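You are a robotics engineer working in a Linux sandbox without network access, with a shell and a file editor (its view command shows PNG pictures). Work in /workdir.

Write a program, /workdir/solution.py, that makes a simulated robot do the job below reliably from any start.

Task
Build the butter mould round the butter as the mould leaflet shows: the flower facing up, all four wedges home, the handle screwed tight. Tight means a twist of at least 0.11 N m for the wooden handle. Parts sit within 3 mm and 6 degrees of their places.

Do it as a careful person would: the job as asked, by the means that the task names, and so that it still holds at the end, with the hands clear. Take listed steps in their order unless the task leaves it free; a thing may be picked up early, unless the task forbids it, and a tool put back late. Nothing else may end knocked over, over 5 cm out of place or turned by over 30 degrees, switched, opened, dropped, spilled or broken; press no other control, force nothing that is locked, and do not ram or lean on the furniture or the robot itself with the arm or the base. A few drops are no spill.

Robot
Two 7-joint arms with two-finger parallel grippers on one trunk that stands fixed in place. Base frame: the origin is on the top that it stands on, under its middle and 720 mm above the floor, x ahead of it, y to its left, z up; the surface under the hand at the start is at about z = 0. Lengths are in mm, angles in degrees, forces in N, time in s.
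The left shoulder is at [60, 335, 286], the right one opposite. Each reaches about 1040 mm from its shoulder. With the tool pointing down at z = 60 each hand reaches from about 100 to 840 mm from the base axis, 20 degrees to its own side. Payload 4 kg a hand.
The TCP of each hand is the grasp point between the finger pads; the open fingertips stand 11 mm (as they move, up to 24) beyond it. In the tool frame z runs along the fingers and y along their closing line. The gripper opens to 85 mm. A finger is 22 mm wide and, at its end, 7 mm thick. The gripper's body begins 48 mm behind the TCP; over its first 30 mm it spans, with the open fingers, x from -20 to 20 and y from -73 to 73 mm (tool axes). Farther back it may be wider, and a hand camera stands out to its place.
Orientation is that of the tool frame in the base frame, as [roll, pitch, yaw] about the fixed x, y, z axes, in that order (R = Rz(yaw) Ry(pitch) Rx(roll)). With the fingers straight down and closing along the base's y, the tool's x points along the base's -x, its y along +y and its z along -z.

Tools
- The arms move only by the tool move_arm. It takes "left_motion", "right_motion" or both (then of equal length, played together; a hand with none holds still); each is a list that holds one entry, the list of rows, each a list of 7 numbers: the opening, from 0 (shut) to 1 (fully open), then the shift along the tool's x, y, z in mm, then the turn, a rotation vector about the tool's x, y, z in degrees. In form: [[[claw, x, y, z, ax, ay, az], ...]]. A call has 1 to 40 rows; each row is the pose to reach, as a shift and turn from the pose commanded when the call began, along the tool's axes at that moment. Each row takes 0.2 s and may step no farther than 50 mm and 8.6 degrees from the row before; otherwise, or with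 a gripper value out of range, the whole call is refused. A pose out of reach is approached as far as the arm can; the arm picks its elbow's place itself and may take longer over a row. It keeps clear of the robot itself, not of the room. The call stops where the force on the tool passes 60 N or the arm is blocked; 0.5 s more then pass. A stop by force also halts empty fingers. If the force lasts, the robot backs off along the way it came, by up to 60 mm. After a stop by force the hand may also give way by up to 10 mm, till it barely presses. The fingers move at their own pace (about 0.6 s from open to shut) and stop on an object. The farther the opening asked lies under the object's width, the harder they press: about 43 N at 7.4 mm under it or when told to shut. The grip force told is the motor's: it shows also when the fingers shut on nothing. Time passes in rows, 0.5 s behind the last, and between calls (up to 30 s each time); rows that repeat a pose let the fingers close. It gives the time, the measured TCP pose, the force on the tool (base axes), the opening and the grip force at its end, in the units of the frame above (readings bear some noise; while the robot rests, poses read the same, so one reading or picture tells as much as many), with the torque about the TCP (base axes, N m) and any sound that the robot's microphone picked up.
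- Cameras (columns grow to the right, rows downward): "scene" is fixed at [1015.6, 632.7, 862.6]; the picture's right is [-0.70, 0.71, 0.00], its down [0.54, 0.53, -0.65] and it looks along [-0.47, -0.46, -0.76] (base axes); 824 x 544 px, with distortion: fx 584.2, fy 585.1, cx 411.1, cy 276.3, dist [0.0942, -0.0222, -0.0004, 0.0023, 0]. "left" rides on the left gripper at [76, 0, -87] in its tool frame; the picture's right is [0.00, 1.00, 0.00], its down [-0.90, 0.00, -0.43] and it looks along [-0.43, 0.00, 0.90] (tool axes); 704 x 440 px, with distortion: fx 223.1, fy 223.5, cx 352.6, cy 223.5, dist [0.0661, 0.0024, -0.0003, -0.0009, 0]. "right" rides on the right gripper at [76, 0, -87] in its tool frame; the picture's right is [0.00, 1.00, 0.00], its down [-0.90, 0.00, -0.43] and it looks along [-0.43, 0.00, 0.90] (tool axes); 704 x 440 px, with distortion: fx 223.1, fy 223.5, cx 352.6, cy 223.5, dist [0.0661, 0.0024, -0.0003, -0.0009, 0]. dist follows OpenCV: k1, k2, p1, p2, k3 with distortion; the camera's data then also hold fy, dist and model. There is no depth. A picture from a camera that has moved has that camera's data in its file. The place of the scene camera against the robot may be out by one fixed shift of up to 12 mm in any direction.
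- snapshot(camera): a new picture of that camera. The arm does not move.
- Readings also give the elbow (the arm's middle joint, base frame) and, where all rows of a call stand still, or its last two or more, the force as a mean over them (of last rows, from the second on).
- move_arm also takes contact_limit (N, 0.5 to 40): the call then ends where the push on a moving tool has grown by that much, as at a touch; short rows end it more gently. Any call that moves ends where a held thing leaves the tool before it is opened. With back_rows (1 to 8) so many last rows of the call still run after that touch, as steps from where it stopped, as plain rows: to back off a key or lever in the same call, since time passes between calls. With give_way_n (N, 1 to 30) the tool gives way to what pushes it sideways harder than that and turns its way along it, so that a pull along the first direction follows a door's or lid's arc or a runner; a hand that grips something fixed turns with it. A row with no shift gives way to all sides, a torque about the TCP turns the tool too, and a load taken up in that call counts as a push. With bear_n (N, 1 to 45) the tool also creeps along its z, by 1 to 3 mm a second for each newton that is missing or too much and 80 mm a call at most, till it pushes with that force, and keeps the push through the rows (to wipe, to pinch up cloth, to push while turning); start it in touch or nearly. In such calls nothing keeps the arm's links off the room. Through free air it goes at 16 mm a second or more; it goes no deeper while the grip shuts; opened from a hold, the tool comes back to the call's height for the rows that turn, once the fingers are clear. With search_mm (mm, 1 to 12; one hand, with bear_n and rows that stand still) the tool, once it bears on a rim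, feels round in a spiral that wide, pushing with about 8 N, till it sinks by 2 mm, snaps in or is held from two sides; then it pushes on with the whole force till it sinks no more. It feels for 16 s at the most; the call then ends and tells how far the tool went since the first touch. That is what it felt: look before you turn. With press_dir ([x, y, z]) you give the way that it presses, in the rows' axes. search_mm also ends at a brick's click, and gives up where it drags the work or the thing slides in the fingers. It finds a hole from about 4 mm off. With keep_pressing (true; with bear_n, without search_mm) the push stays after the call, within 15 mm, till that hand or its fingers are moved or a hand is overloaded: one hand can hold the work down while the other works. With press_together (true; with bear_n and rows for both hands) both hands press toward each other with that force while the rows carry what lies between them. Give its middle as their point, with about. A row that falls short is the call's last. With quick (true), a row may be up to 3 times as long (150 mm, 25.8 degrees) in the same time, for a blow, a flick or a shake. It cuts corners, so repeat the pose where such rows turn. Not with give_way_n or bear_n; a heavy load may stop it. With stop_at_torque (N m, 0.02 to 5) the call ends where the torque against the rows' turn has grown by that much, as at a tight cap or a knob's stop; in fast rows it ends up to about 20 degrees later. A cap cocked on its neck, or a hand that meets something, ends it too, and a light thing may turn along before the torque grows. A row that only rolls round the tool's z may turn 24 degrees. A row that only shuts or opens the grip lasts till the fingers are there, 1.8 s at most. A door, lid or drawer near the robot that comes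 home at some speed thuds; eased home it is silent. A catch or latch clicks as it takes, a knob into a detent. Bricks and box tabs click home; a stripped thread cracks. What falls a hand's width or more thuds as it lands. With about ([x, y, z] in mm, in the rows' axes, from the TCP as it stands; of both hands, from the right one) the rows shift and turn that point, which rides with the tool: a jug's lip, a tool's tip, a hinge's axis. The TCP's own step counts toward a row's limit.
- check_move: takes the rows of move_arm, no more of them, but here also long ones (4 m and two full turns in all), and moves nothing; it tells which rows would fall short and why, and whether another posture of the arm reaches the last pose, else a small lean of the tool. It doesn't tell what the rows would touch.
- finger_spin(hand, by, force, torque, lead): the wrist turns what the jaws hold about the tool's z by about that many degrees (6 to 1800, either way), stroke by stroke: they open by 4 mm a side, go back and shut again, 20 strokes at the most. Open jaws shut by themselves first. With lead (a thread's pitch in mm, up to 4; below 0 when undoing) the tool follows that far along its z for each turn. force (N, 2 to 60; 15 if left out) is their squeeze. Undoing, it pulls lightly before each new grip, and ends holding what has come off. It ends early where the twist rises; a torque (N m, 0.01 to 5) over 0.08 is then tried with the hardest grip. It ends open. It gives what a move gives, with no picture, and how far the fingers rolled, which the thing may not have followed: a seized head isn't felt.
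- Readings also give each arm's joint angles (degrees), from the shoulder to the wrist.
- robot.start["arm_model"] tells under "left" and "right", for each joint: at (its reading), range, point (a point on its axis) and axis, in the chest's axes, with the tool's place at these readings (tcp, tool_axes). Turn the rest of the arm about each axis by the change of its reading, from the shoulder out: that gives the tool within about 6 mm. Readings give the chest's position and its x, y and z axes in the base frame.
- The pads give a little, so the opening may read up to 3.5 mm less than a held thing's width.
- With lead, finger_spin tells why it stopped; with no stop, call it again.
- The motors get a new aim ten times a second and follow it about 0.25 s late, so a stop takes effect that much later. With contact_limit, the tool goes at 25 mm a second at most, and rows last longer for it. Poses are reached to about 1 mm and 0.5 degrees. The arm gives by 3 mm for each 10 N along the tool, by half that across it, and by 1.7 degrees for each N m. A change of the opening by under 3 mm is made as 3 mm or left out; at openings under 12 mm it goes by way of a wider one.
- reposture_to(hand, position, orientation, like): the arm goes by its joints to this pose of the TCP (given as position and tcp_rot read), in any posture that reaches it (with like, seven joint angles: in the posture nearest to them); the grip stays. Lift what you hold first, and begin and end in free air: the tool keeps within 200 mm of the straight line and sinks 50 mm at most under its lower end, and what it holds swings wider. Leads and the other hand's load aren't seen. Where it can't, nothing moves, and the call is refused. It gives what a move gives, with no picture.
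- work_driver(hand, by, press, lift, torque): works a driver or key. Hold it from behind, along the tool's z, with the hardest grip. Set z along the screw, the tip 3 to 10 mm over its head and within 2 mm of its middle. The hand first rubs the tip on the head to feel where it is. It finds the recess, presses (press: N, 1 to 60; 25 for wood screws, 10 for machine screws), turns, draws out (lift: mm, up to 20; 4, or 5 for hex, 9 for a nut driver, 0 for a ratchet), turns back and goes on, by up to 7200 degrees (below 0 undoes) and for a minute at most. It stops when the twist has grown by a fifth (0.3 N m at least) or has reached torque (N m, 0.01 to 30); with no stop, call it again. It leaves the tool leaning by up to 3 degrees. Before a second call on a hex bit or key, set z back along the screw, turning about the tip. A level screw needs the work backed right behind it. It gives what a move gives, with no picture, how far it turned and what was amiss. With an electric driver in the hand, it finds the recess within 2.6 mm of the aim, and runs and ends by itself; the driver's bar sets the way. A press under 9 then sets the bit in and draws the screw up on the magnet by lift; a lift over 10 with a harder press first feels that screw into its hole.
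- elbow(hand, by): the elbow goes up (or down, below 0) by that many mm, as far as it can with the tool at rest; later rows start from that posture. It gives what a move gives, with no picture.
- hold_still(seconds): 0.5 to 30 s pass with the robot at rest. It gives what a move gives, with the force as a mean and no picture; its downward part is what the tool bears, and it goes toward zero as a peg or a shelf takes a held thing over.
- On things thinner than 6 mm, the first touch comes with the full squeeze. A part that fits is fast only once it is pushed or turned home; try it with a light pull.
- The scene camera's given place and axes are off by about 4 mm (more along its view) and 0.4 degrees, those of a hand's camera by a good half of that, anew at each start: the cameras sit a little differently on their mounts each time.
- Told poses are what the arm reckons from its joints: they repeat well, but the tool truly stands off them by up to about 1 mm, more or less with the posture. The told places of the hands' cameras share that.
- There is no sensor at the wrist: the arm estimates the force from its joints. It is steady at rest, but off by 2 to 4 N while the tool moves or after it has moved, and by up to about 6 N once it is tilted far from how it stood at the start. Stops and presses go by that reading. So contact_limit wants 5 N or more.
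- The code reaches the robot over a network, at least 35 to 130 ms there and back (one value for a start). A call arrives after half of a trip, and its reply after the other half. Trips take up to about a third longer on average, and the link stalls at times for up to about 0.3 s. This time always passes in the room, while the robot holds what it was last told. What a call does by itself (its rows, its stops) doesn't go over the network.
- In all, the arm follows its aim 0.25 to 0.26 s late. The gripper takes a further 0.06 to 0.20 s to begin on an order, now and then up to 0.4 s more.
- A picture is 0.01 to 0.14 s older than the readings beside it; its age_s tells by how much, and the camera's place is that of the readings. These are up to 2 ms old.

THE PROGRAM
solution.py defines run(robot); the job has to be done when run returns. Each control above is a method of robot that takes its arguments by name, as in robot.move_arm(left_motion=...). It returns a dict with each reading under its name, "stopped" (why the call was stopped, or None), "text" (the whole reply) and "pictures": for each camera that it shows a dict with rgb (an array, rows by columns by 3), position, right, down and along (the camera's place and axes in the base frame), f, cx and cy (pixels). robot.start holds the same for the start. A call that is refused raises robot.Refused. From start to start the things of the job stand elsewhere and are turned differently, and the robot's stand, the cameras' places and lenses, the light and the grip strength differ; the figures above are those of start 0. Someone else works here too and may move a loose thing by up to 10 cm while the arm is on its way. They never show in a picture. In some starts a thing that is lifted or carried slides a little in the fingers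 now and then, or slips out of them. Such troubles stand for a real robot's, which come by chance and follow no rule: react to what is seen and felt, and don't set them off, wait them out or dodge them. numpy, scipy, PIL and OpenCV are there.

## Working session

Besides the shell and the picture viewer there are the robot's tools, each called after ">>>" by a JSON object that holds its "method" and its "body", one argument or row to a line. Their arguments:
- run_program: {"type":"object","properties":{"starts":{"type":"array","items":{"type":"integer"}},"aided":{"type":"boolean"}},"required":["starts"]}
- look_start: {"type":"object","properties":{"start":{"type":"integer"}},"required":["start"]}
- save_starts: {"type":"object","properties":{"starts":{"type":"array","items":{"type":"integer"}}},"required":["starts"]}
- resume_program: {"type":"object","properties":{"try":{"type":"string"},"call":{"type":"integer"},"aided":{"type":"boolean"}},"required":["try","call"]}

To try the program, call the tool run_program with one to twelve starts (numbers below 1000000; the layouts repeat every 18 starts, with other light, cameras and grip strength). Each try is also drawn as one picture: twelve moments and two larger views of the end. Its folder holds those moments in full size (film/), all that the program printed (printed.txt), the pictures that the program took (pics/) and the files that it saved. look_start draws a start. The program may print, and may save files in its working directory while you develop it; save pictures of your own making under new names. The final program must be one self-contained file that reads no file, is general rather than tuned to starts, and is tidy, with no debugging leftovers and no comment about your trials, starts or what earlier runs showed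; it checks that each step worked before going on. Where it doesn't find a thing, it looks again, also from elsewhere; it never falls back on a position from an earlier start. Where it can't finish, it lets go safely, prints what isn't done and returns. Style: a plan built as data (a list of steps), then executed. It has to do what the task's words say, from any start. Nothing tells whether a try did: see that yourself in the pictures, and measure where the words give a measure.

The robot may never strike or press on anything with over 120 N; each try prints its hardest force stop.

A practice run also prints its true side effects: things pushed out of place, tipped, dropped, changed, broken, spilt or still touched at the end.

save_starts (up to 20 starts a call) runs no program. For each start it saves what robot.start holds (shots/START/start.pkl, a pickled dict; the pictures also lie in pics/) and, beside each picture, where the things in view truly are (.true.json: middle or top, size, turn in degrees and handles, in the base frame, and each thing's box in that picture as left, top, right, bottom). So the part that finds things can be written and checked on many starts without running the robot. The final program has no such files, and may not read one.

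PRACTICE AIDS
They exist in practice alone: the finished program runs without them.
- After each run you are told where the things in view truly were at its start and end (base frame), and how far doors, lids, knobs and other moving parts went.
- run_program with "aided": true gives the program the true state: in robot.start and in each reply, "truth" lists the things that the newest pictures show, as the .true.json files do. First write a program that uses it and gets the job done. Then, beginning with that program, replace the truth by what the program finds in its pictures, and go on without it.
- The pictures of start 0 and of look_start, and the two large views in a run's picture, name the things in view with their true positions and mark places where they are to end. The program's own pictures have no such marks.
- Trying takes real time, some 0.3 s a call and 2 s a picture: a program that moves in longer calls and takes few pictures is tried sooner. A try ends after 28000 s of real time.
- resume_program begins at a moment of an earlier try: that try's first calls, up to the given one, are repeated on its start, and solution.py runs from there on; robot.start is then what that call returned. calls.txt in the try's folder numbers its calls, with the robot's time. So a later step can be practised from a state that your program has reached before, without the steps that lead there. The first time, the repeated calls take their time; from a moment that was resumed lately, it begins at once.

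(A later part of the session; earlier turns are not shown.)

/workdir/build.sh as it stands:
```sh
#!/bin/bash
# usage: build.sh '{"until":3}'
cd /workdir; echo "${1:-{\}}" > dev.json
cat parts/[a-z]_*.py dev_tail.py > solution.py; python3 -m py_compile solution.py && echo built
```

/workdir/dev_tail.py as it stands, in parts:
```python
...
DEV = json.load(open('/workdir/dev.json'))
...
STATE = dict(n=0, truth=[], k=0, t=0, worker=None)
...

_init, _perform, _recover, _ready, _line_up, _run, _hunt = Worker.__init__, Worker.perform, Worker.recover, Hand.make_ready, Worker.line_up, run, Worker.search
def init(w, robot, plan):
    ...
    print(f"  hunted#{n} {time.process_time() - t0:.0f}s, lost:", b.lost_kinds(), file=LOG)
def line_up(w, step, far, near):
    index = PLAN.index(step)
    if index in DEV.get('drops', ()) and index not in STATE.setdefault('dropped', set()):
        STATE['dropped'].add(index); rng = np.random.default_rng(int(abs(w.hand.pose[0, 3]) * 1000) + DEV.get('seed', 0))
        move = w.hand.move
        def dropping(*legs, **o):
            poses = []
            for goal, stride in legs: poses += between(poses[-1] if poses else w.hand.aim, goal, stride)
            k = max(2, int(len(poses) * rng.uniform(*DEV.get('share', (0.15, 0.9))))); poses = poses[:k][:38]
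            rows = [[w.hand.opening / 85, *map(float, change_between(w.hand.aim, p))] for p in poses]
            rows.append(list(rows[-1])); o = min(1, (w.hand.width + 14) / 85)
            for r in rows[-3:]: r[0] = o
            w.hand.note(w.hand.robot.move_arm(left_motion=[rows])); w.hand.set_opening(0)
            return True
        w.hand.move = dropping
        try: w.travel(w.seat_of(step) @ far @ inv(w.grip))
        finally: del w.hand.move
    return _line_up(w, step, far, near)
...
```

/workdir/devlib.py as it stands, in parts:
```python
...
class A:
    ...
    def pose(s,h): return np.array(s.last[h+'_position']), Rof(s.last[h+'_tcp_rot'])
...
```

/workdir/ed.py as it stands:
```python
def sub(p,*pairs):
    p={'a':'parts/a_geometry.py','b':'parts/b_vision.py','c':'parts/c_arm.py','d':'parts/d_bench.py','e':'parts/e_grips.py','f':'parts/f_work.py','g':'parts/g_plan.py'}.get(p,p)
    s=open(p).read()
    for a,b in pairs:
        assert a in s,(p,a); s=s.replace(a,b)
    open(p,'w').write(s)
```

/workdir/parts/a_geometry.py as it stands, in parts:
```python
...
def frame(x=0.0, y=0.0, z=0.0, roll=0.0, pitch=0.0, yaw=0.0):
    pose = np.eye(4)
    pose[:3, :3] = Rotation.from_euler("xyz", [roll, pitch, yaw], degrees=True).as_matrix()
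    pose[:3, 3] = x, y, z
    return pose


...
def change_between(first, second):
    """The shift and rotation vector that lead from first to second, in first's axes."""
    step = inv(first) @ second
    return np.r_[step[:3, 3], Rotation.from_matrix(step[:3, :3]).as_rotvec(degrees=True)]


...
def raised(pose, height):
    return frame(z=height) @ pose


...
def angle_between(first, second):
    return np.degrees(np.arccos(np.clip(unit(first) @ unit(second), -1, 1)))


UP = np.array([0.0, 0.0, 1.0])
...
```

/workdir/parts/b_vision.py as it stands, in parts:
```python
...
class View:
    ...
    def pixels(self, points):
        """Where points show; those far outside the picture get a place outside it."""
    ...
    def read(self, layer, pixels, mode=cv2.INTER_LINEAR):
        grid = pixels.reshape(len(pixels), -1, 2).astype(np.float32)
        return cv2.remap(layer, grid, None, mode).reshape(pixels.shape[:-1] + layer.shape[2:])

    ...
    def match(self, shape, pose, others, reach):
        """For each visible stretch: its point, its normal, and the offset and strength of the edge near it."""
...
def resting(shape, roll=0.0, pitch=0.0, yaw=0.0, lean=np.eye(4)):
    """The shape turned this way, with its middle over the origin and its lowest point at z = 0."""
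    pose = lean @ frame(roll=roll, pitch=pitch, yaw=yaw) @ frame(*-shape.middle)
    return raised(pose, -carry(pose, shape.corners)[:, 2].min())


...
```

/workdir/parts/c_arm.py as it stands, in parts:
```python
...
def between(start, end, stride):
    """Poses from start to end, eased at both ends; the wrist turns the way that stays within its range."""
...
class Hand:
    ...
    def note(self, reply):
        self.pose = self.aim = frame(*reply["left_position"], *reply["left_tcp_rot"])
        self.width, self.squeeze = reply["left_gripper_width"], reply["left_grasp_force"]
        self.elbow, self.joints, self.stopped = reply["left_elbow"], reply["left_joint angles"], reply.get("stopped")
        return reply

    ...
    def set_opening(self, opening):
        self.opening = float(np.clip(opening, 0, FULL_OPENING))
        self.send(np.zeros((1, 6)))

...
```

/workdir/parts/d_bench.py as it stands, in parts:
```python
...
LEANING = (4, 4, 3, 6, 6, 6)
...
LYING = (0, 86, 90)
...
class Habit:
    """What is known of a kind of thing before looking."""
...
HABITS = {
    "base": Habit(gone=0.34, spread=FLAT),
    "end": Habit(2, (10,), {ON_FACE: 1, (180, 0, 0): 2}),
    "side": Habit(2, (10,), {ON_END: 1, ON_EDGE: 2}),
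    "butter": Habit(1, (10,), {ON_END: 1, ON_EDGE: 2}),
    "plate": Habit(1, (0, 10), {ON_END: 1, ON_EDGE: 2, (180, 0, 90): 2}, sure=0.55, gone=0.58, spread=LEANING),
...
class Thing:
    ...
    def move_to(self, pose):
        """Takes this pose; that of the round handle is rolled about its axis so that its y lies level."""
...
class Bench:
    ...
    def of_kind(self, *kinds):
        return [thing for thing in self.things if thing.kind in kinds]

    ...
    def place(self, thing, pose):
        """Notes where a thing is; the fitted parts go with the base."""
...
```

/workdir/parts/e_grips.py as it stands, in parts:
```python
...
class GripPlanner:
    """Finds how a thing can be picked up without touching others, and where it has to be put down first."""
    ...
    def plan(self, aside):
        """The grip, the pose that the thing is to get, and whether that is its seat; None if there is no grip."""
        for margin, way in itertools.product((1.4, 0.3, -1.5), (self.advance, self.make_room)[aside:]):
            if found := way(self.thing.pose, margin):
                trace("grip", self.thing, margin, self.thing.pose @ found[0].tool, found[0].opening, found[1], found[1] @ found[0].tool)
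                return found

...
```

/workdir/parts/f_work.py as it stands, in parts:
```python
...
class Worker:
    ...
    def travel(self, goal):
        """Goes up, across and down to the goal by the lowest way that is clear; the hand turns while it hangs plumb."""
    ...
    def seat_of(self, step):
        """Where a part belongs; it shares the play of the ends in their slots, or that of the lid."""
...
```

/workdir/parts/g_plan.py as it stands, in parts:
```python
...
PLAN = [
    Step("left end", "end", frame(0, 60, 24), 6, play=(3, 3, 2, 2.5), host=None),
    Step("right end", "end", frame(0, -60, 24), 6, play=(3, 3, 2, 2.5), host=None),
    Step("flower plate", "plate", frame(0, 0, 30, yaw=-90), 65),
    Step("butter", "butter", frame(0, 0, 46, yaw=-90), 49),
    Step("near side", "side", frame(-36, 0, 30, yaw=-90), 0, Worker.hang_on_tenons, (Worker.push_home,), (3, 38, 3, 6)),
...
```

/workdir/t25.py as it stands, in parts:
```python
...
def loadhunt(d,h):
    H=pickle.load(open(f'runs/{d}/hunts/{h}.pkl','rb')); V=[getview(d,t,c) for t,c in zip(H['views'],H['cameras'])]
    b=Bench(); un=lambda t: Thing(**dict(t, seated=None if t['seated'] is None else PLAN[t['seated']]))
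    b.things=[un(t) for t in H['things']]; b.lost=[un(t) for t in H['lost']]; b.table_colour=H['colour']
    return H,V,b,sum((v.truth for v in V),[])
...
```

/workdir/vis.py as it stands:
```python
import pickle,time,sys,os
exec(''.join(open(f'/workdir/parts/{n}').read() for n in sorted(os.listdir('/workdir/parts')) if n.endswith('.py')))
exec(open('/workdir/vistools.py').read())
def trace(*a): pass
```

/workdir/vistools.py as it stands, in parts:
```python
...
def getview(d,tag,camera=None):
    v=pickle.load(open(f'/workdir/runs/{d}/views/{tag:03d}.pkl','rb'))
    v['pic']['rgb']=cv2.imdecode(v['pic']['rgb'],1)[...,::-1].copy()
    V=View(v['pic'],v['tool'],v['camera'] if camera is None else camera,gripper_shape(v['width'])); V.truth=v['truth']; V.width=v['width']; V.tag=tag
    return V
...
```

```bash
cd /workdir; python3 ev.py 044_start24 | cut -c1-330 | tail -8; grep -n -E "handle" runs/044_start24/log.txt | cut -c1-200 | sed -n '1,24p'; ls runs/044_start24/hunts; cat t25.py
```

```text
[4 near side @172] g !side has slipped@182 <side 541 -67 10 0 0 -89 e1.3 q.75> @201 g 
[5 far side @231] g !side has slipped@242 <side 600 -66 10 0 0 -90 e0.4 q.70> @263 g 
[6 far left wedge @293] g !wedge has slipped@304 <wedge 614 396 11 0 0 -6 e0.7 q.65> @322 g 
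[7 far right wedge @342] g 
[8 near left wedge @360] g 
[9 near right wedge @380] g !wedge has slipped@391 LOST  ['wedge'] ?wedge e134.4 q.17 ?wedge e154.7 q.15 ?wedge e124.9 q.41 ?wedge e127.2 q.48 LOST  ['wedge'] @437 <wedge 614 534 12 0 0 28 e0.6 q.72> g 
[10 lid @477] g !lid has slipped@487 <lid 512 459 10 0 0 -25 e0.8 q.71> @505 g 
[11 handle @523] g g !handle has slipped@554 LOST  ['handle'] LOST  ['handle'] @568 LOST  ['handle'] LOST  ['handle'] !handle has not been found@602 LOST  ['handle'] LOST  ['handle'] @616 ?handle e4.2 q.35 LOST  ['handle'] ?handle e5.8 q.31 LOST  ['handle'] !handle has not been found@663 LOST  ['handle'] LOST  ['handle'] @675 LO
42:  found: handle[406.46 369.14  25.75   0.    85.48 -37.77] terr=1.5 q=0.60 l=62 n=203 [406.46 369.14  25.75  18.96  85.22 -18.75] 
182:  review: handle[406.46 369.14  25.75   0.    85.48 -37.77] terr=3.9 q=0.54 l=55 n=302 [404.85 366.99  25.74  22.68  85.84 -16.07] 
757:  review: handle[404.85 366.99  25.74  -0.    86.16 -38.8 ] terr=0.9 q=0.54 l=55 n=159 [405.07 366.02  25.82 -12.99  84.07 -49.9 ] 
793:=== step 11 handle (resume at call 523) cpu 323
794:  grip: handle[405.07 366.02  25.82   0.    84.23 -36.85] terr=1.7 1.40 [426.37 352.85  37.58 174.19   5.97  52.55] 72 [474.18 553.57  25.55  -0.    86.   -65.35] [486.76 531.51  36.54 175.98   5.
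799:  inspect: handle[405.07 366.02  25.82   0.    84.23 -36.85] terr=1.7 q=0.60 l=63 n=134 [404.74 366.36  25.81   1.4   85.51 -36.27]  fit#149
806:  held: handle[474.43 553.23  67.96   4.32  86.11 -60.88] terr=1.0 q=0.66 l=66 n=46 [473.7  552.91  67.36   4.54  86.15 -60.63] 0.73 [-1.49 -0.12  1.73  0.23 -0.65 -0.12]  fit#150
810:  grip: handle[474.18 553.57  25.55   0.    86.   -65.35] terr=1.1 1.40 [492.43 513.81  36.97 180.   -46.   114.65] 55.50 [ 450.    530.     10.      0.      0.   -153.43] [457.46 533.73  54.43 18
819:  inspect: handle[474.18 553.57  25.55   0.    86.   -65.35] terr=1.1 q=0.67 l=66 n=148 [474.95 554.03  24.32  18.01  85.49 -48.39]  fit#151
830:  SETBACK the handle has slipped (resume at call 554) cpu 338
844:  hunted#567 4s, lost: ['handle']
846:  hunted#567 40s, lost: ['handle']
848:=== step 11 handle (resume at call 568) cpu 383
866:  hunted#585 18s, lost: ['handle']
883:  hunted#601 19s, lost: ['handle']
885:  SETBACK the handle has not been found (resume at call 602) cpu 442
899:  hunted#615 4s, lost: ['handle']
901:  hunted#615 41s, lost: ['handle']
903:=== step 11 handle (resume at call 616) cpu 488
927:  suspect: handle[530.74 563.36  16.6   23.41  10.6   85.88] terr=4.2 q=0.35 l=40 n=156 [524.27 567.3    4.3   29.07   3.12  85.68]  fit#152
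928:  hunted#633 150s, lost: ['handle']
952:  suspect: handle[567.44 565.03  43.8  156.94  57.95 -36.02] terr=5.8 q=0.31 l=34 n=272 [569.49 561.73  45.76 159.15  54.86 -33.21]  fit#153
953:  hunted#655 153s, lost: ['handle']
955:  SETBACK the handle has not been found (resume at call 663) cpu 815
116_1.pkl
194_1.pkl
256_1.pkl
315_1.pkl
402_0.pkl
402_1.pkl
498_1.pkl
567_0.pkl
567_1.pkl
585_1.pkl
601_1.pkl
615_0.pkl
615_1.pkl
633_1.pkl
655_1.pkl
674_0.pkl
674_1.pkl
692_1.pkl
69_1.pkl
704_0.pkl
704_1.pkl
725_0.pkl
725_1.pkl
739_0.pkl
739_1.pkl
753_0.pkl
753_1.pkl
# t25.py run hunt [x y z r p y]: replay a search
from vis import *
def loadhunt(d,h):
    H=pickle.load(open(f'runs/{d}/hunts/{h}.pkl','rb')); V=[getview(d,t,c) for t,c in zip(H['views'],H['cameras'])]
    b=Bench(); un=lambda t: Thing(**dict(t, seated=None if t['seated'] is None else PLAN[t['seated']]))
    b.things=[un(t) for t in H['things']]; b.lost=[un(t) for t in H['lost']]; b.table_colour=H['colour']
    return H,V,b,sum((v.truth for v in V),[])
if __name__=='__main__':
    H,V,b,truth=loadhunt(*sys.argv[1:3]); th=b.lost[0]; print(np.round(H['area']).tolist(),th.kind,th.middle.round(),[t['centre'] for t in V[-1].truth if t['name']==NAME[th.kind]])
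    if sys.argv[3:]:
        T=Thing(th.kind,frame(*map(float,sys.argv[3:9]))); r=b.refit(T,nearest_views(V,T.middle)); print('at truth',round(r.quality,2),r.count,round(colour_match(T.shape,r.pose,V,b.table_colour),2),b.has_room_for(Thing(T.kind,r.pose)))
        sheet([overlay(v,[(T.shape,r.pose)],b.solids(),(300,240)) for v in nearest_views(V,T.middle)],'v/h.png',4)
    g=b.guesses
    def spy(chart,kind,rests,*a):
        t=time.time(); R=g(chart,kind,rests,*a); print(' stage',len(rests),round(time.time()-t),sorted([(round(float(f.quality),2),round(terr(kind,f.pose,truth))) for _,f in R])[::-1][:6]); return R
    b.guesses=spy
    for s in b.suspects(V,H['area'],{th.kind:[th.pose]},3): print('  suspect',round(terr(s.kind,s.pose,truth),1))
```

```bash
cd /workdir; sed -n '819,843p' runs/044_start24/log.txt | sed -E 's/j7=[^ ]* [^]]*\]//' | cut -c1-170; python3 - <<'E'
from vis import *
ims=[]
import glob
tags=[int(f[-7:-4]) for f in sorted(glob.glob('runs/044_start24/views/*.pkl'))]
for t in [t for t in tags if 555<t<568]+[t for t in tags if 633<t<642]:
    v=getview('044_start24',t); p=v.pixels(np.array([[542,568,36.]]))[0].astype(int)
    im=cv2.copyMakeBorder(v.picture['rgb'],80,80,80,80,0)[p[1]+20:p[1]+140,p[0]+20:p[0]+140]
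    ims.append(cv2.resize(im,(300,300),interpolation=cv2.INTER_CUBIC))
print([t for t in v.truth if 'handle' in t['name']][-1])
while len(ims)%4: ims.append(ims[0]*0)
cv2.imwrite('v/h.png',np.vstack([np.hstack(ims[i:i+4]) for i in range(0,len(ims),4)])[...,::-1])
E
```

```text
  inspect: handle[474.18 553.57  25.55   0.    86.   -65.35] terr=1.1 q=0.67 l=66 n=148 [474.95 554.03  24.32  18.01  85.49 -48.39]  fit#151
#545 t=1073.2 move 2  p=[507.3 480.8 71.7] r=[179.9 -46.1 113.3] F=[-0.9 1.6 -1.9] w=55.3 g=0.0  
#546 t=1076.4 move 13 {'contact_limit': 8} p=[491.8 514.0 36.4] r=[179.9 -46.1 113.4] F=[-1.4 1.2 -0.6] w=55.3 g=0.1  
#547 t=1077.9 move 1  p=[492.4 513.7 36.0] r=[-179.4 -45.9 112.9] F=[-2.2 1.7 0.3] w=35.5 g=29.6  
#548 t=1079.3 move 4  p=[492.9 513.6 50.0] r=[-179.5 -45.9 112.9] F=[-2.1 0.8 -1.4] w=35.5 g=29.8  
#549 t=1081.7 move 8  p=[492.6 514.9 74.3] r=[179.8 -22.8 113.5] F=[-1.8 1.6 -1.0] w=35.5 g=29.7  
#550 t=1083.3 move 5  p=[493.1 514.2 74.0] r=[-179.9 0.0 113.2] F=[1.2 0.9 -0.6] w=35.5 g=29.7  
#551 t=1087.5 move 18  p=[456.9 533.3 96.6] r=[-179.8 23.5 26.6] F=[-2.5 1.5 -0.6] w=35.5 g=30.0  
#552 t=1088.8 elbo 0 {'hand': 'left' 'by': 19.30434612966951} p=[457.2 533.6 97.0] r=[-179.8 23.3 26.7] F=[-2.4 0.4 -1.0] w=35.5 g=29.9  
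#553 t=1089.9 move 4  p=[457.6 534.1 96.7] r=[179.7 38.7 26.6] F=[-1.3 1.4 -0.2] w=0.0 g=23.1  stopped in row 3 (left hand): the held thing left the tool; the commanded p
#554 t=1090.7 move 1  p=[457.7 534.1 96.5] r=[179.8 38.8 26.6] F=[-1.3 1.3 -0.5] w=0.0 g=23.9  
  SETBACK the handle has slipped (resume at call 554) cpu 338
#555 t=1091.7 move 2  p=[457.7 534.1 96.6] r=[179.8 38.8 26.6] F=[-1.3 1.3 -0.6] w=0.0 g=23.0  
#556 t=1092.9 move 1  p=[457.7 534.1 96.6] r=[179.7 38.8 26.6] F=[-1.3 1.2 -0.6] w=8.0 g=0.1  
#557 t=1094.7 move 5  p=[479.9 545.3 128.2] r=[179.8 38.8 26.6] F=[-1.0 0.7 0.0] w=8.0 g=0.1  
#558 t=1096.3 move 5  p=[480.3 544.9 128.3] r=[-180.0 16.4 26.6] F=[-0.6 -1.3 1.4] w=84.8 g=0.0  
#559 t=1099.7 move 14  p=[457.0 610.4 170.3] r=[179.9 0.0 90.1] F=[-0.7 -0.5 0.4] w=85.2 g=0.1  
#560 look
#561 t=1103.5 move 15  p=[406.4 610.5 169.9] r=[-179.9 0.0 -0.2] F=[-0.6 0.2 -1.5] w=84.8 g=0.1  
#562 look
#563 t=1105.6 move 6  p=[466.7 510.5 169.6] r=[-179.9 0.0 -0.2] F=[-0.6 1.5 0.3] w=84.8 g=0.0  
#564 look
#565 t=1109.3 move 14  p=[405.6 500.4 169.8] r=[179.9 0.1 -90.0] F=[-0.2 0.9 -0.2] w=84.8 g=0.2  
#566 t=1110.9 elbo 0 {'hand': 'left' 'by': 24.796397404138474} p=[405.9 500.5 170.0] r=[180.0 0.1 -89.9] F=[-0.6 0.4 -2.2] w=84.8 g=0.0  
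#567 look
{'name': 'wooden handle', 'centre': [542.0, 568.0, 36.0], 'size': [36.0, 36.0, 52.0], 'yaw': -178.0, 'tilt': 156, 'foot_top_z': [3.0, 70.0]}
```

View /workdir/v/h.png

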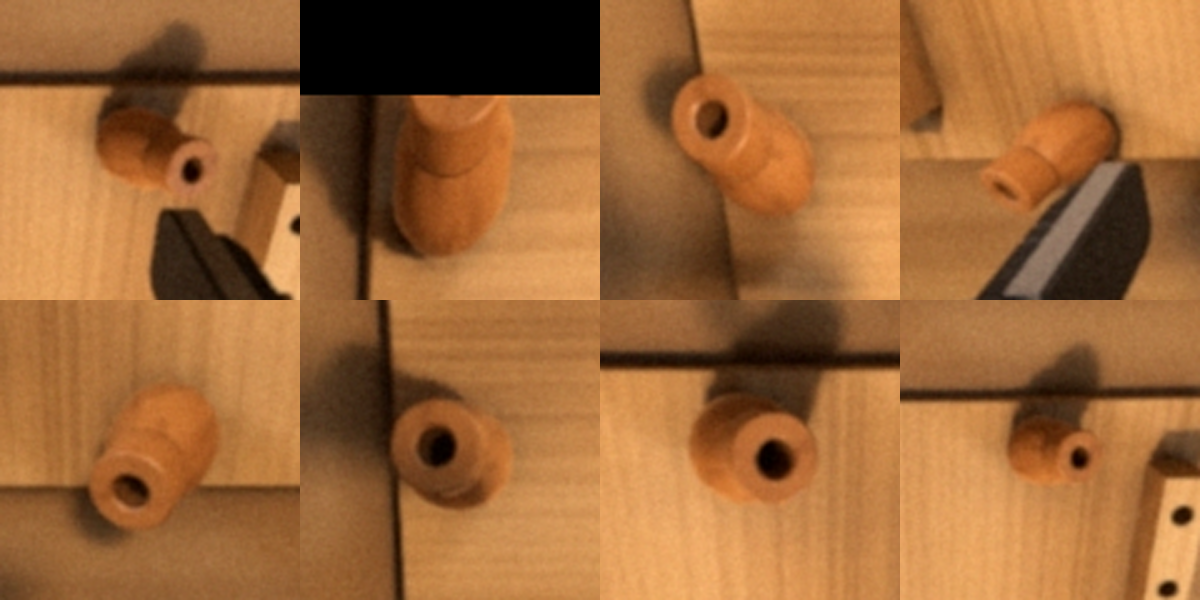

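```bash
cd /workdir; python3 - <<'E'
from ed import sub
sub('d',('''    "handle": Habit(1, (0, 10), {LYING: 1}, LYING, sure=0.45, gone=0.4, spread=LEANING, turns=(0, 180)),''',
'''    "handle": Habit(1, (0, 10), {LYING: 1, (0, 157, 90): 2, (180, 0, 0): 2}, LYING,
                    sure=0.45, gone=0.4, spread=LEANING, turns=(0, 180)),'''),
('''if abs(axis[2]) < 0.9 else''','''if -0.99 < axis[2] < 0.9 else'''))
E
python3 t25.py 044_start24 567_1 | head -5
cat > t29.py <<'E'
from t25 import *
H,V,b,truth=loadhunt('044_start24','567_1'); h=b.lost[0]; seat=b.of_kind('base')[0].pose@PLAN[-1].seat
for post,yaw,(x,y,z) in itertools.product([(0,157,90),(180,0,0)],(0,70,150,250),[(542,568,10),(690,330,0),(330,560,0),(500,-60,10)]):
    b.place(h,frame(x,y,z,yaw=yaw)@resting(h.shape,*post)); t=time.time(); out=[]
    for k in range(4):
        p=GripPlanner(b,h,seat).plan(False)
        if not p: out.append('NONE'); break
        out.append(f"{angle_between(p[1][:3,2],UP):.0f}w{p[0].width:.0f}")
        if p[2]: break
        h.move_to(p[1])
    print(post[1],yaw,x,out,round(time.time()-t),end='; ')
E
python3 t29.py
```

```text
[[310.0, 590.0], [390.0, 670.0]] handle [450. 530.  78.] [[542.0, 568.0, 36.0], [542.0, 568.0, 36.0], [542.0, 568.0, 36.0], [542.0, 568.0, 36.0]]
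 stage 12 4 [(0.62, 1), (0.61, 1), (0.48, 3), (0.48, 3), (0.39, 19), (0.32, 10)]
  suspect 0.6
 stage 354 34 [(0.62, 1), (0.62, 1), (0.62, 1), (0.62, 1), (0.62, 1), (0.62, 1)]
 stage 288 26 [(0.62, 1), (0.62, 1), (0.62, 1), (0.62, 1), (0.62, 1), (0.62, 1)]
157 0 542 ['86w36', '0w36', '0w36'] 3; 157 0 690 ['86w36', '0w36', '0w36'] 3; 157 0 330 ['86w36', '0w36', '0w36'] 3; 157 0 500 ['86w36', '86w52', '0w36', '0w36'] 10; 157 70 542 ['86w36', '86w52', '0w36', '0w36'] 8; 157 70 690 ['86w36', '0w36', '0w36'] 3; 157 70 330 ['86w36', '0w36', '0w36'] 3; 157 70 500 ['86w36', '0w36', '0w36'] 4; 157 150 542 ['86w36', '0w36', '0w36'] 3; 157 150 690 ['86w36', '86w52', '0w36', '0w36'] 8; 157 150 330 ['86w36', '0w36', '0w36'] 3; 157 150 500 ['86w36', '0w36', '0w36'] 3; 157 250 542 ['86w36', '0w36', '0w36'] 2; 157 250 690 ['157w36', '86w36', '0w36', '0w36'] 10; 157 250 330 ['86w36', '0w36', '0w36'] 2; 157 250 500 ['86w36', '0w36', '0w36'] 4; 0 0 542 ['180w36', '180w36', '180w36', '180w36'] 27; 0 0 690 ['180w36', '180w36', '180w36', '180w36'] 26; 0 0 330 ['86w36', '0w36', '0w36'] 4; 0 0 500 ['86w36', '0w36', '0w36'] 4; 0 70 542 ['180w36', '180w36', '180w36', '180w36'] 26; 0 70 690 ['180w36', '180w36', '180w36', '180w36'] 25; 0 70 330 ['86w36', '0w36', '0w36'] 3; 0 70 500 ['86w36', '0w36', '0w36'] 4; 0 150 542 ['180w36', '180w36', '180w36', '180w36'] 24; 0 150 690 ['180w36', '180w36', '180w36', '180w36'] 24; 0 150 330 ['86w36', '0w36', '0w36'] 3; 0 150 500 ['86w36', '0w36', '0w36'] 3; 0 250 542 ['180w36', '180w36', '180w36', '180w36'] 22; 0 250 690 ['180w36', '180w36', '180w36', '180w36'] 22; 0 250 330 ['86w36', '0w36', '0w36'] 3; 0 250 500 ['86w36', '0w36', '0w36'] 3; 
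```

```bash
cd /workdir; python3 - <<'E'
from ed import sub
sub('d',('''if -0.99 < axis[2] < 0.9 else''','''if axis[2] < 0.9 else'''),('''        if self.kind == "handle":
            axis''','''        if self.kind == "handle" and pose[2, 2] > -0.99:
            axis'''))
E
sed -i 's/\[(0,157,90),(180,0,0)\]/[(180,0,0)]/; s/range(4):/range(5):/' t29.py; python3 t29.py; ./build.sh '{"patience":16,"resume":"/workdir/runs/044_start24/state555.pkl"}'; ls runs/044_start24/state55*
```

```text
0 0 542 ['180w36', '86w36', '0w36', '0w36'] 9; 0 0 690 ['180w36', '86w36', '0w36', '0w36'] 8; 0 0 330 ['86w36', '0w36', '0w36'] 3; 0 0 500 ['86w36', '0w36', '0w36'] 3; 0 70 542 ['86w36', '0w36', '0w36'] 2; 0 70 690 ['86w36', '0w36', '0w36'] 3; 0 70 330 ['180w36', '86w36', '0w36', '0w36'] 8; 0 70 500 ['86w36', '0w36', '0w36'] 4; 0 150 542 ['86w36', '0w36', '0w36'] 2; 0 150 690 ['180w36', '86w36', '0w36', '0w36'] 8; 0 150 330 ['86w36', '0w36', '0w36'] 2; 0 150 500 ['180w36', '86w36', '0w36', '0w36'] 9; 0 250 542 ['86w36', '0w36', '0w36'] 3; 0 250 690 ['86w36', '0w36', '0w36'] 3; 0 250 330 ['180w36', '86w36', '0w36', '0w36'] 8; 0 250 500 ['86w36', '0w36', '0w36'] 3; built
runs/044_start24/state554.pkl
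```

```bash
cd /workdir; ./build.sh '{"patience":16,"resume":"/workdir/runs/044_start24/state554.pkl"}'
```

```text
built
```

>>> {"method": "resume_program", "body": {
  "try": "044_start24",
  "call": 554,
  "aided": true
}}

```text
start 24: the program ran to its end; ended at 1369 s after 109 calls; force stops 0; side effects: none; picture: runs/045_start24/film.png
truly, at the start (base frame, mm): mould end middle [480.0, -69.0, 46.0], turned -179.0 degrees; mould side middle [600.0, -67.0, 43.0], turned 91.0 degrees; mould end middle [420.0, -70.0, 46.0], turned -179.0 degrees; mould side middle [540.0, -68.0, 43.0], turned 91.0 degrees; locking wedge middle [614.0, 396.0, 47.0], turned 90.0 degrees; locking wedge middle [614.0, 442.0, 47.0], turned 90.0 degrees; locking wedge middle [614.0, 488.0, 47.0], turned 90.0 degrees; locking wedge middle [614.0, 534.0, 47.0], turned 90.0 degrees; flower plate middle [543.0, 351.0, 18.0], turned -176.0 degrees; cold butter block middle [517.0, 465.0, 29.0], turned 180.0 degrees; mould lid middle [517.0, 550.0, 32.0], turned 180.0 degrees; wooden handle middle [427.0, 352.0, 27.0], turned 143.0 degrees; butter board middle [509.0, 465.0, 21.0], turned 90.0 degrees; mould leaflet middle [261.0, 228.0, 133.0], turned 96.0 degrees; mould wall board middle [515.0, -68.0, 5.0], turned 91.0 degrees; mould base middle [500.0, 200.0, 15.0], turned 90.0 degrees
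truly, at the end (base frame, mm): mould end middle [501.0, 260.0, 60.0], turned -90.0 degrees; mould side middle [536.0, 200.0, 63.0], turned 89.0 degrees; mould end middle [500.0, 140.0, 60.0], turned -91.0 degrees; mould side middle [464.0, 202.0, 63.0], turned 90.0 degrees; locking wedge middle [551.0, 260.0, 80.0], turned 89.0 degrees; locking wedge middle [551.0, 139.0, 80.0], turned 89.0 degrees; locking wedge middle [450.0, 260.0, 80.0], turned 89.0 degrees; locking wedge middle [449.0, 140.0, 80.0], turned 89.0 degrees; mould lid middle [500.0, 201.0, 105.0], turned 89.0 degrees; wooden handle middle [500.0, 201.0, 140.0], turned -48.0 degrees; butter board middle [509.0, 465.0, 21.0], turned 90.0 degrees; mould leaflet middle [262.0, 229.0, 133.0], turned 96.0 degrees; mould base middle [500.0, 200.0, 15.0], turned 90.0 degrees
Setback: resumed.
The mould is built.
cpu 16 calls 663
```

```bash
cd /workdir; python3 ev.py 045_start24 044_start24 044_start25 044_start26 044_start27 044_start28 044_start29 | grep -E "#####|!|g g" | cut -c1-250 | grep -v "has not been found"
```

```text
##### 045_start24
!resumed@555 <handle 551 572 60 180 23 23 e0.6 q.57> 
[11 handle @575] g g g 
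##### 044_start24
[1 right end @47] g !end has slipped@58 <end 457 79 2 3 3 -30 e0.9 q.79> @76 g 
[2 flower plate @94] g !plate has slipped@105 <plate 539 353 10 0 0 4 e0.9 q.84> @124 g 
[4 near side @172] g !side has slipped@182 <side 541 -67 10 0 0 -89 e1.3 q.75> @201 g 
[5 far side @231] g !side has slipped@242 <side 600 -66 10 0 0 -90 e0.4 q.70> @263 g 
[6 far left wedge @293] g !wedge has slipped@304 <wedge 614 396 11 0 0 -6 e0.7 q.65> @322 g 
[9 near right wedge @380] g !wedge has slipped@391 LOST  ['wedge'] ?wedge e134.4 q.17 ?wedge e154.7 q.15 ?wedge e124.9 q.41 ?wedge e127.2 q.48 LOST  ['wedge'] @437 <wedge 614 534 12 0 0 28 e0.6 q.72> g 
[10 lid @477] g !lid has slipped@487 <lid 512 459 10 0 0 -25 e0.8 q.71> @505 g 
##### 044_start25
[0 left end @0] g !end has slipped@40 <end 479 -28 10 0 0 -80 e0.4 q.76> @59 g 
[1 right end @78] g !end has slipped@89 <end 427 -25 10 0 0 -72 e0.8 q.80> @107 g 
[8 near left wedge @261] g !wedge has slipped@272 <wedge 539 382 15 -114 -90 -121 e0.6 q.72> @290 g g g 
[10 lid @364] g !lid has slipped@375 <lid 500 270 95 0 0 -72 e1.4 q.71> @395 g 
[11 handle @413] g g g !handle has slipped@459 <handle 485 303 18 0 76 90 e1.2 q.72> @478 g g 
##### 044_start26
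[0 left end @0] g !end has slipped@40 <end 423 -34 11 0 0 74 e0.6 q.82> @59 g 
[1 right end @78] g !end has slipped@89 <end 491 86 19 90 0 -23 e0.8 q.80> @107 g g 
[2 flower plate @146] g !plate is not where it was@152 <plate 678 247 1 0 0 61 e1.1 q.81> @170 g !plate has slipped@181 <plate 650 239 1 0 0 41 e1.0 q.81> @200 g 
[7 far right wedge @348] g !wedge has slipped@359 <wedge 638 298 6 107 -90 -21 e0.7 q.73> @377 g g 
[11 handle @473] g g g !handle has slipped@519 <handle 496 304 25 0 85 90 e0.8 q.79> @538 g g 
##### 044_start27
[0 left end @0] g !end has slipped@40 <end 484 -57 11 0 0 -73 e1.4 q.78> @58 g 
[1 right end @76] g !end has slipped@87 LOST  ['end'] LOST  ['end'] @99 <end 433 -68 11 0 0 -70 e1.3 q.78> g 
[2 flower plate @134] g !plate has slipped@145 <plate 526 387 11 0 0 5 e1.6 q.77> @163 g 
[5 far side @242] g !side has slipped@253 <side 602 -42 11 0 0 -76 e0.9 q.69> @274 g 
[10 lid @378] g !lid has slipped@389 <lid 399 339 10 0 0 63 e0.9 q.70> @408 g 
[11 handle @426] g g g g 
##### 044_start28
[2 flower plate @65] g !plate is not where it was@70 <plate 671 129 0 0 0 32 e0.2 q.86> @88 g !plate has slipped@99 <plate 670 128 0 0 0 34 e0.9 q.84> @117 g 
[3 butter @135] g !butter has slipped@152 <butter 502 331 23 -13 -9 -36 e0.1 q.76> @171 g 
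[7 far right wedge @273] g !wedge has slipped@284 <wedge 534 402 16 140 -90 169 e0.7 q.62> @302 g g 
[8 near left wedge @342] g !wedge has slipped@353 <wedge 600 501 9 0 0 3 e3.7 q.66> @372 g 
[9 near right wedge @390] g !wedge has slipped@401 LOST  ['wedge'] ?wedge e154.7 q.06 LOST  ['wedge'] @419 <wedge 596 548 12 0 0 10 e1.4 q.70> g 
[11 handle @471] g g g g 
##### 044_start29
[0 left end @0] g !end has slipped@40 <end 445 42 10 0 0 -72 e0.9 q.82> @58 g 
[3 butter @120] g !butter has slipped@155 <butter 507 464 9 0 0 2 e1.2 q.75> @174 g 
[9 near right wedge @336] g !fingers missed wedge@344 <wedge 603 536 11 0 0 42 e1.9 q.68> @362 g !wedge has slipped@373 <wedge 602 537 11 0 0 0 e1.1 q.70> @391 g 
[10 lid @409] g !lid has slipped@420 <lid 506 548 10 0 0 2 e1.2 q.76> @438 g 
[11 handle @456] g g g !handle has slipped@502 <handle 454 510 9 0 0 0 e1.4 q.76> @521 g 
```

```bash
cd /workdir; awk '/step 9 near/{c++} c==1' runs/044_start29/log.txt | head -14 | sed -E 's/j7=[^ ]* [^]]*\]//' | cut -c1-220; grep -n "wedge" runs/044_start29/log.txt | grep -E "53[3-9]\." | cut -c1-170 | head -12
```

```text
=== step 9 near right wedge (resume at call 336) cpu 85
  grip: wedge[602.93 537.27  12.07   0.01  -0.02 -46.66] terr=0.3 1.40 [ 602.9   537.28   88.54 -179.99   -0.02  -46.66] 32 [450.56 138.78  44.56   0.06   0.04   0.2 ] [ 450.62  138.69  121.03 -179.94    0.04    0.2 ] 
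#337 t=541.0 move 12  p=[539.8 552.6 151.0] r=[180.0 0.2 -46.8] F=[-1.0 -0.5 0.1] w=33.1 g=0.1  
#338 look
#339 t=542.5 move 4  p=[603.0 537.0 125.4] r=[180.0 0.3 -46.8] F=[-0.3 -0.5 0.0] w=33.1 g=0.1  
#340 look
  inspect: wedge[602.93 537.27  12.07   0.01  -0.02 -46.66] terr=0.3 q=0.45 l=54 n=81 [602.84 536.35  12.3    0.    -0.03 -46.67]  fit#112
#341 t=543.6 move 2  p=[602.7 536.7 126.7] r=[179.9 -0.3 -46.8] F=[-0.4 0.0 0.0] w=33.1 g=0.0  
#342 t=546.1 move 10 {'contact_limit': 8} p=[602.6 536.5 88.4] r=[179.8 -0.2 -46.8] F=[0.1 0.8 0.3] w=33.1 g=0.0  
#343 t=547.3 move 1  p=[602.9 536.7 88.8] r=[179.8 -0.2 -46.8] F=[0.2 0.0 -0.9] w=10.1 g=19.4  
#344 t=548.0 move 1  p=[602.9 536.7 88.8] r=[179.8 -0.2 -46.8] F=[0.1 0.0 -0.9] w=10.1 g=19.8  
  SETBACK the fingers missed the wedge (resume at call 344) cpu 86
#345 t=549.0 move 2  p=[602.9 536.7 88.9] r=[179.8 -0.2 -46.8] F=[0.2 0.1 -0.9] w=10.1 g=20.1  
#346 t=549.9 move 1  p=[603.0 536.7 88.9] r=[179.8 -0.2 -46.8] F=[0.1 0.1 -1.0] w=17.9 g=0.1  
43:  found: wedge[603.   538.11  12.28   0.01  -0.01 -45.86] terr=1.1 q=0.51 l=59 n=126 [603.   538.11  12.28   0.01  -0.01 -45.86] 
258:  review: wedge[603.   538.11  12.28   0.01  -0.01 -45.86] terr=1.1 q=0.37 l=17 n=90 [602.93 537.27  12.07   0.01  -0.02 -46.66] 
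531:  grip: wedge[602.93 537.27  12.07   0.01  -0.02 -46.66] terr=0.3 1.40 [ 602.9   537.28   88.54 -179.99   -0.02  -46.66] 32 [450.56 138.78  44.56   0.06   0.04   0.2 
536:  inspect: wedge[602.93 537.27  12.07   0.01  -0.02 -46.66] terr=0.3 q=0.45 l=54 n=81 [602.84 536.35  12.3    0.    -0.03 -46.67]  fit#112
559:  suspect: wedge[602.93 535.61  10.56   0.    -0.01  44.63] terr=2.1 q=0.68 l=60 n=105 [602.68 536.09  10.53  -0.    -0.01  42.4 ]  fit#113
560:  found: wedge[602.68 536.09  10.53  -0.    -0.01  42.4 ] terr=1.9 q=0.68 l=60 n=105 [602.68 536.09  10.53  -0.    -0.01  42.4 ] 
564:  review: wedge[602.68 536.09  10.53  -0.    -0.01  42.4 ] terr=1.9 q=0.66 l=61 n=166 [602.87 535.85  10.83  -0.02   0.01  42.53] 
567:  grip: wedge[602.87 535.85  10.83  -0.02   0.01  42.53] terr=1.8 1.40 [602.86 535.87  87.29 179.98   0.01  42.53] 32 [450.56 138.78  44.56   0.06   0.04   0.2 ] [ 45
572:  inspect: wedge[602.87 535.85  10.83  -0.02   0.01  42.53] terr=1.8 q=0.52 l=70 n=66 [603.11 536.18  11.13  -0.01   0.01  43.59]  fit#114
598:  suspect: wedge[602.37 535.99  11.4    0.    -0.02  -1.17] terr=1.3 q=0.70 l=64 n=96 [602.39 536.58  11.17   0.01  -0.02   0.26]  fit#115
599:  found: wedge[602.39 536.58  11.17   0.01  -0.02   0.26] terr=1.1 q=0.70 l=64 n=96 [602.39 536.58  11.17   0.01  -0.02   0.26] 
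603:  review: wedge[602.39 536.58  11.17   0.01  -0.02   0.26] terr=1.1 q=0.71 l=63 n=130 [602.38 536.58  11.01   0.01  -0.03   1.08] 
```

```bash
cd /workdir; python3 - <<'E'
import glob,re
seen=set()
for f in sorted(glob.glob('runs/0[1-4]*/log.txt')):
    L=open(f).read().split('\n'); tg=None; prev=None
    for i,l in enumerate(L):
        m=re.match(r'#(\d+) t=([\d.]+) (\w+) (\d+) .*?p=\[([^\]]*)\].* w=([\d.]+) g=([-\d.]+)',l)
        if l.startswith('=== step'): step=l[9:].split('(')[0].strip()
        if not m: continue
        t,w,g,p=float(m[2]),float(m[6]),float(m[7]),[round(float(x)) for x in m[5].split()]
        if m[4]=='1' and w>3 and g>1 and (prev is None or prev[1]<1): tg=(t,p)
        if 'left the tool' in l and tg and (f[9:16],t) not in seen:
            seen.add((f[9:16],t)); print(f[5:16],step,f"dt={t-tg[0]:.1f}",tg[1],'->',p)
        prev=(w,g)
E
```

```text
Traceback (most recent call last):
  File "<stdin>", line 9, in <module>
ValueError: could not convert string to float: '414.3,'
```

```bash
cd /workdir; python3 - <<'E'
import glob,re
seen=set()
for f in sorted(glob.glob('runs/0[1-4]*/log.txt')):
    L=open(f).read().split('\n'); tg=None; prev=None; step=''
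    for i,l in enumerate(L):
        m=re.match(r'#(\d+) t=([\d.]+) (\w+) (\d+) .*?p=\[([^\]]*)\].* w=([\d.]+) g=([-\d.]+)',l)
        if l.startswith('=== step'): step=l[9:].split('(')[0].strip()
        if not m: continue
        t,w,g,p=float(m[2]),float(m[6]),float(m[7]),[round(float(x)) for x in m[5].replace(',','').split()]
        if m[4]=='1' and w>3 and g>1 and (prev is None or prev[1]<1): tg=(t,p)
        if 'left the tool' in l and tg and (f[9:16],t) not in seen:
            seen.add((f[9:16],t)); print(f[5:16],step,f"dt={t-tg[0]:.1f}",*tg[1],'->',*p)
        prev=(w,g)
E
```

```text
010_start3/  dt=0.0 513 461 39 -> 513 461 39
010_start3/  dt=0.0 513 461 39 -> 513 461 39
010_start3/  dt=6.2 513 461 39 -> 513 461 39
010_start3/  dt=0.0 513 461 38 -> 513 461 38
013_start4/ 3 butter dt=7.4 522 459 37 -> 500 199 138
013_start5/ 6 wedge dt=4.7 622 396 91 -> 568 294 196
015_start1/ 9 near right wedge dt=3.2 454 390 30 -> 451 390 60
019_start7/ 3 butter dt=5.4 500 462 37 -> 500 342 136
021_start10 1 right end dt=3.1 414 -70 74 -> 424 -44 127
021_start11 3 butter dt=34.2 672 229 24 -> 506 465 37
021_start12 3 butter dt=6.5 517 465 37 -> 502 234 146
021_start9/ 11 handle dt=11.1 491 513 35 -> 457 534 81
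030_start13 2 flower plate dt=3.2 518 380 33 -> 518 380 122
030_start13 9 near right wedge dt=5.0 615 534 89 -> 543 362 191
030_start14 3 butter dt=6.4 518 464 36 -> 513 403 130
030_start14 10 lid dt=3.9 518 550 50 -> 517 539 177
030_start14 10 lid dt=4.4 515 548 50 -> 513 506 176
030_start14 10 lid dt=3.3 511 545 50 -> 510 545 144
033_start16 4 far side dt=6.9 486 -30 32 -> 487 56 182
033_start16 4 far side dt=2.2 477 -37 31 -> 477 -37 49
033_start16 4 far side dt=4.6 451 -31 70 -> 496 46 172
033_start16 7 far right wedge dt=6.9 517 446 35 -> 560 458 121
036_start35 0 left end dt=3.7 430 -59 73 -> 445 10 135
038_start10 0 left end dt=3.2 474 -62 74 -> 478 -14 129
038_start11 3 butter dt=5.9 521 457 38 -> 522 457 38
038_start35 9 near right wedge dt=4.5 617 520 89 -> 564 400 191
039_start20 2 flower plate dt=3.1 381 669 24 -> 382 665 103
039_start20 3 butter dt=6.7 522 470 37 -> 513 351 136
039_start23 3 butter dt=6.1 486 424 38 -> 486 424 38
040_start21 11 handle dt=3.3 648 245 31 -> 648 245 109
044_start24 4 near side dt=2.8 541 -68 70 -> 540 -67 145
044_start24 10 lid dt=5.1 516 550 50 -> 511 419 168
044_start24 11 handle dt=12.0 492 514 36 -> 458 534 97
044_start26 3 butter dt=5.5 501 451 38 -> 501 451 38
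```

```bash
cd /workdir; python3 - <<'E'
s=open('dev_tail.py').read()
old=s[s.index("def line_up(w, step, far, near):"):s.index("Worker.__init__, Worker.perform")]
new='''def drop_on_way(w, goal):
    rng = np.random.default_rng(int(abs(w.hand.pose[0, 3]) * 1000) + DEV.get('seed', 0))
    def dropping(*legs, **o):
        poses = []
        for goal, stride in legs: poses += between(poses[-1] if poses else w.hand.aim, goal, stride)
        k = max(2, int(len(poses) * rng.uniform(*DEV.get('share', (0.15, 0.9))))); poses = poses[:k][:38]
        while norm(change_between(w.hand.aim, poses[-1])[3:]) > 160: poses.pop()
        rows = [[w.hand.opening / 85, *map(float, change_between(w.hand.aim, p))] for p in poses]
        o = min(1, (w.hand.width + 14) / 85)
        for r in rows[-2:]: r[0] = o
        rows.append(list(rows[-1]))
        w.hand.note(w.hand.robot.move_arm(left_motion=[rows])); w.hand.set_opening(0)
        return True
    w.hand.move = dropping
    try: w.travel(goal)
    finally: del w.hand.move
def chance(w):
    if STATE.get('chances', 0) < DEV.get('most', 0) and w.held.kind in DEV.get('kinds', HABITS) and np.random.default_rng(STATE['n'] + DEV.get('seed', 0)).random() < DEV.get('odds', 0):
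        STATE['chances'] = STATE.get('chances', 0) + 1
        return True
def line_up(w, step, far, near):
    index = PLAN.index(step)
    if index in DEV.get('drops', ()) and index not in STATE.setdefault('dropped', set()) or chance(w):
        STATE.setdefault('dropped', set()).add(index); drop_on_way(w, w.seat_of(step) @ far @ inv(w.grip))
    return _line_up(w, step, far, near)
_set_down = Worker.set_down
def set_down(w, pose, hover=42):
    if chance(w): drop_on_way(w, raised(pose, hover) @ inv(w.grip))
    _set_down(w, pose, hover)
Worker.set_down = set_down
'''
open('dev_tail.py','w').write(s.replace(old,new))
E
./build.sh '{"patience":14,"draws":4,"most":5,"odds":0.8,"kinds":["handle"],"seed":4,"share":[0.15,0.95]}'
```

```text
Sorry: IndentationError: unexpected indent (solution.py, line 1872)
```

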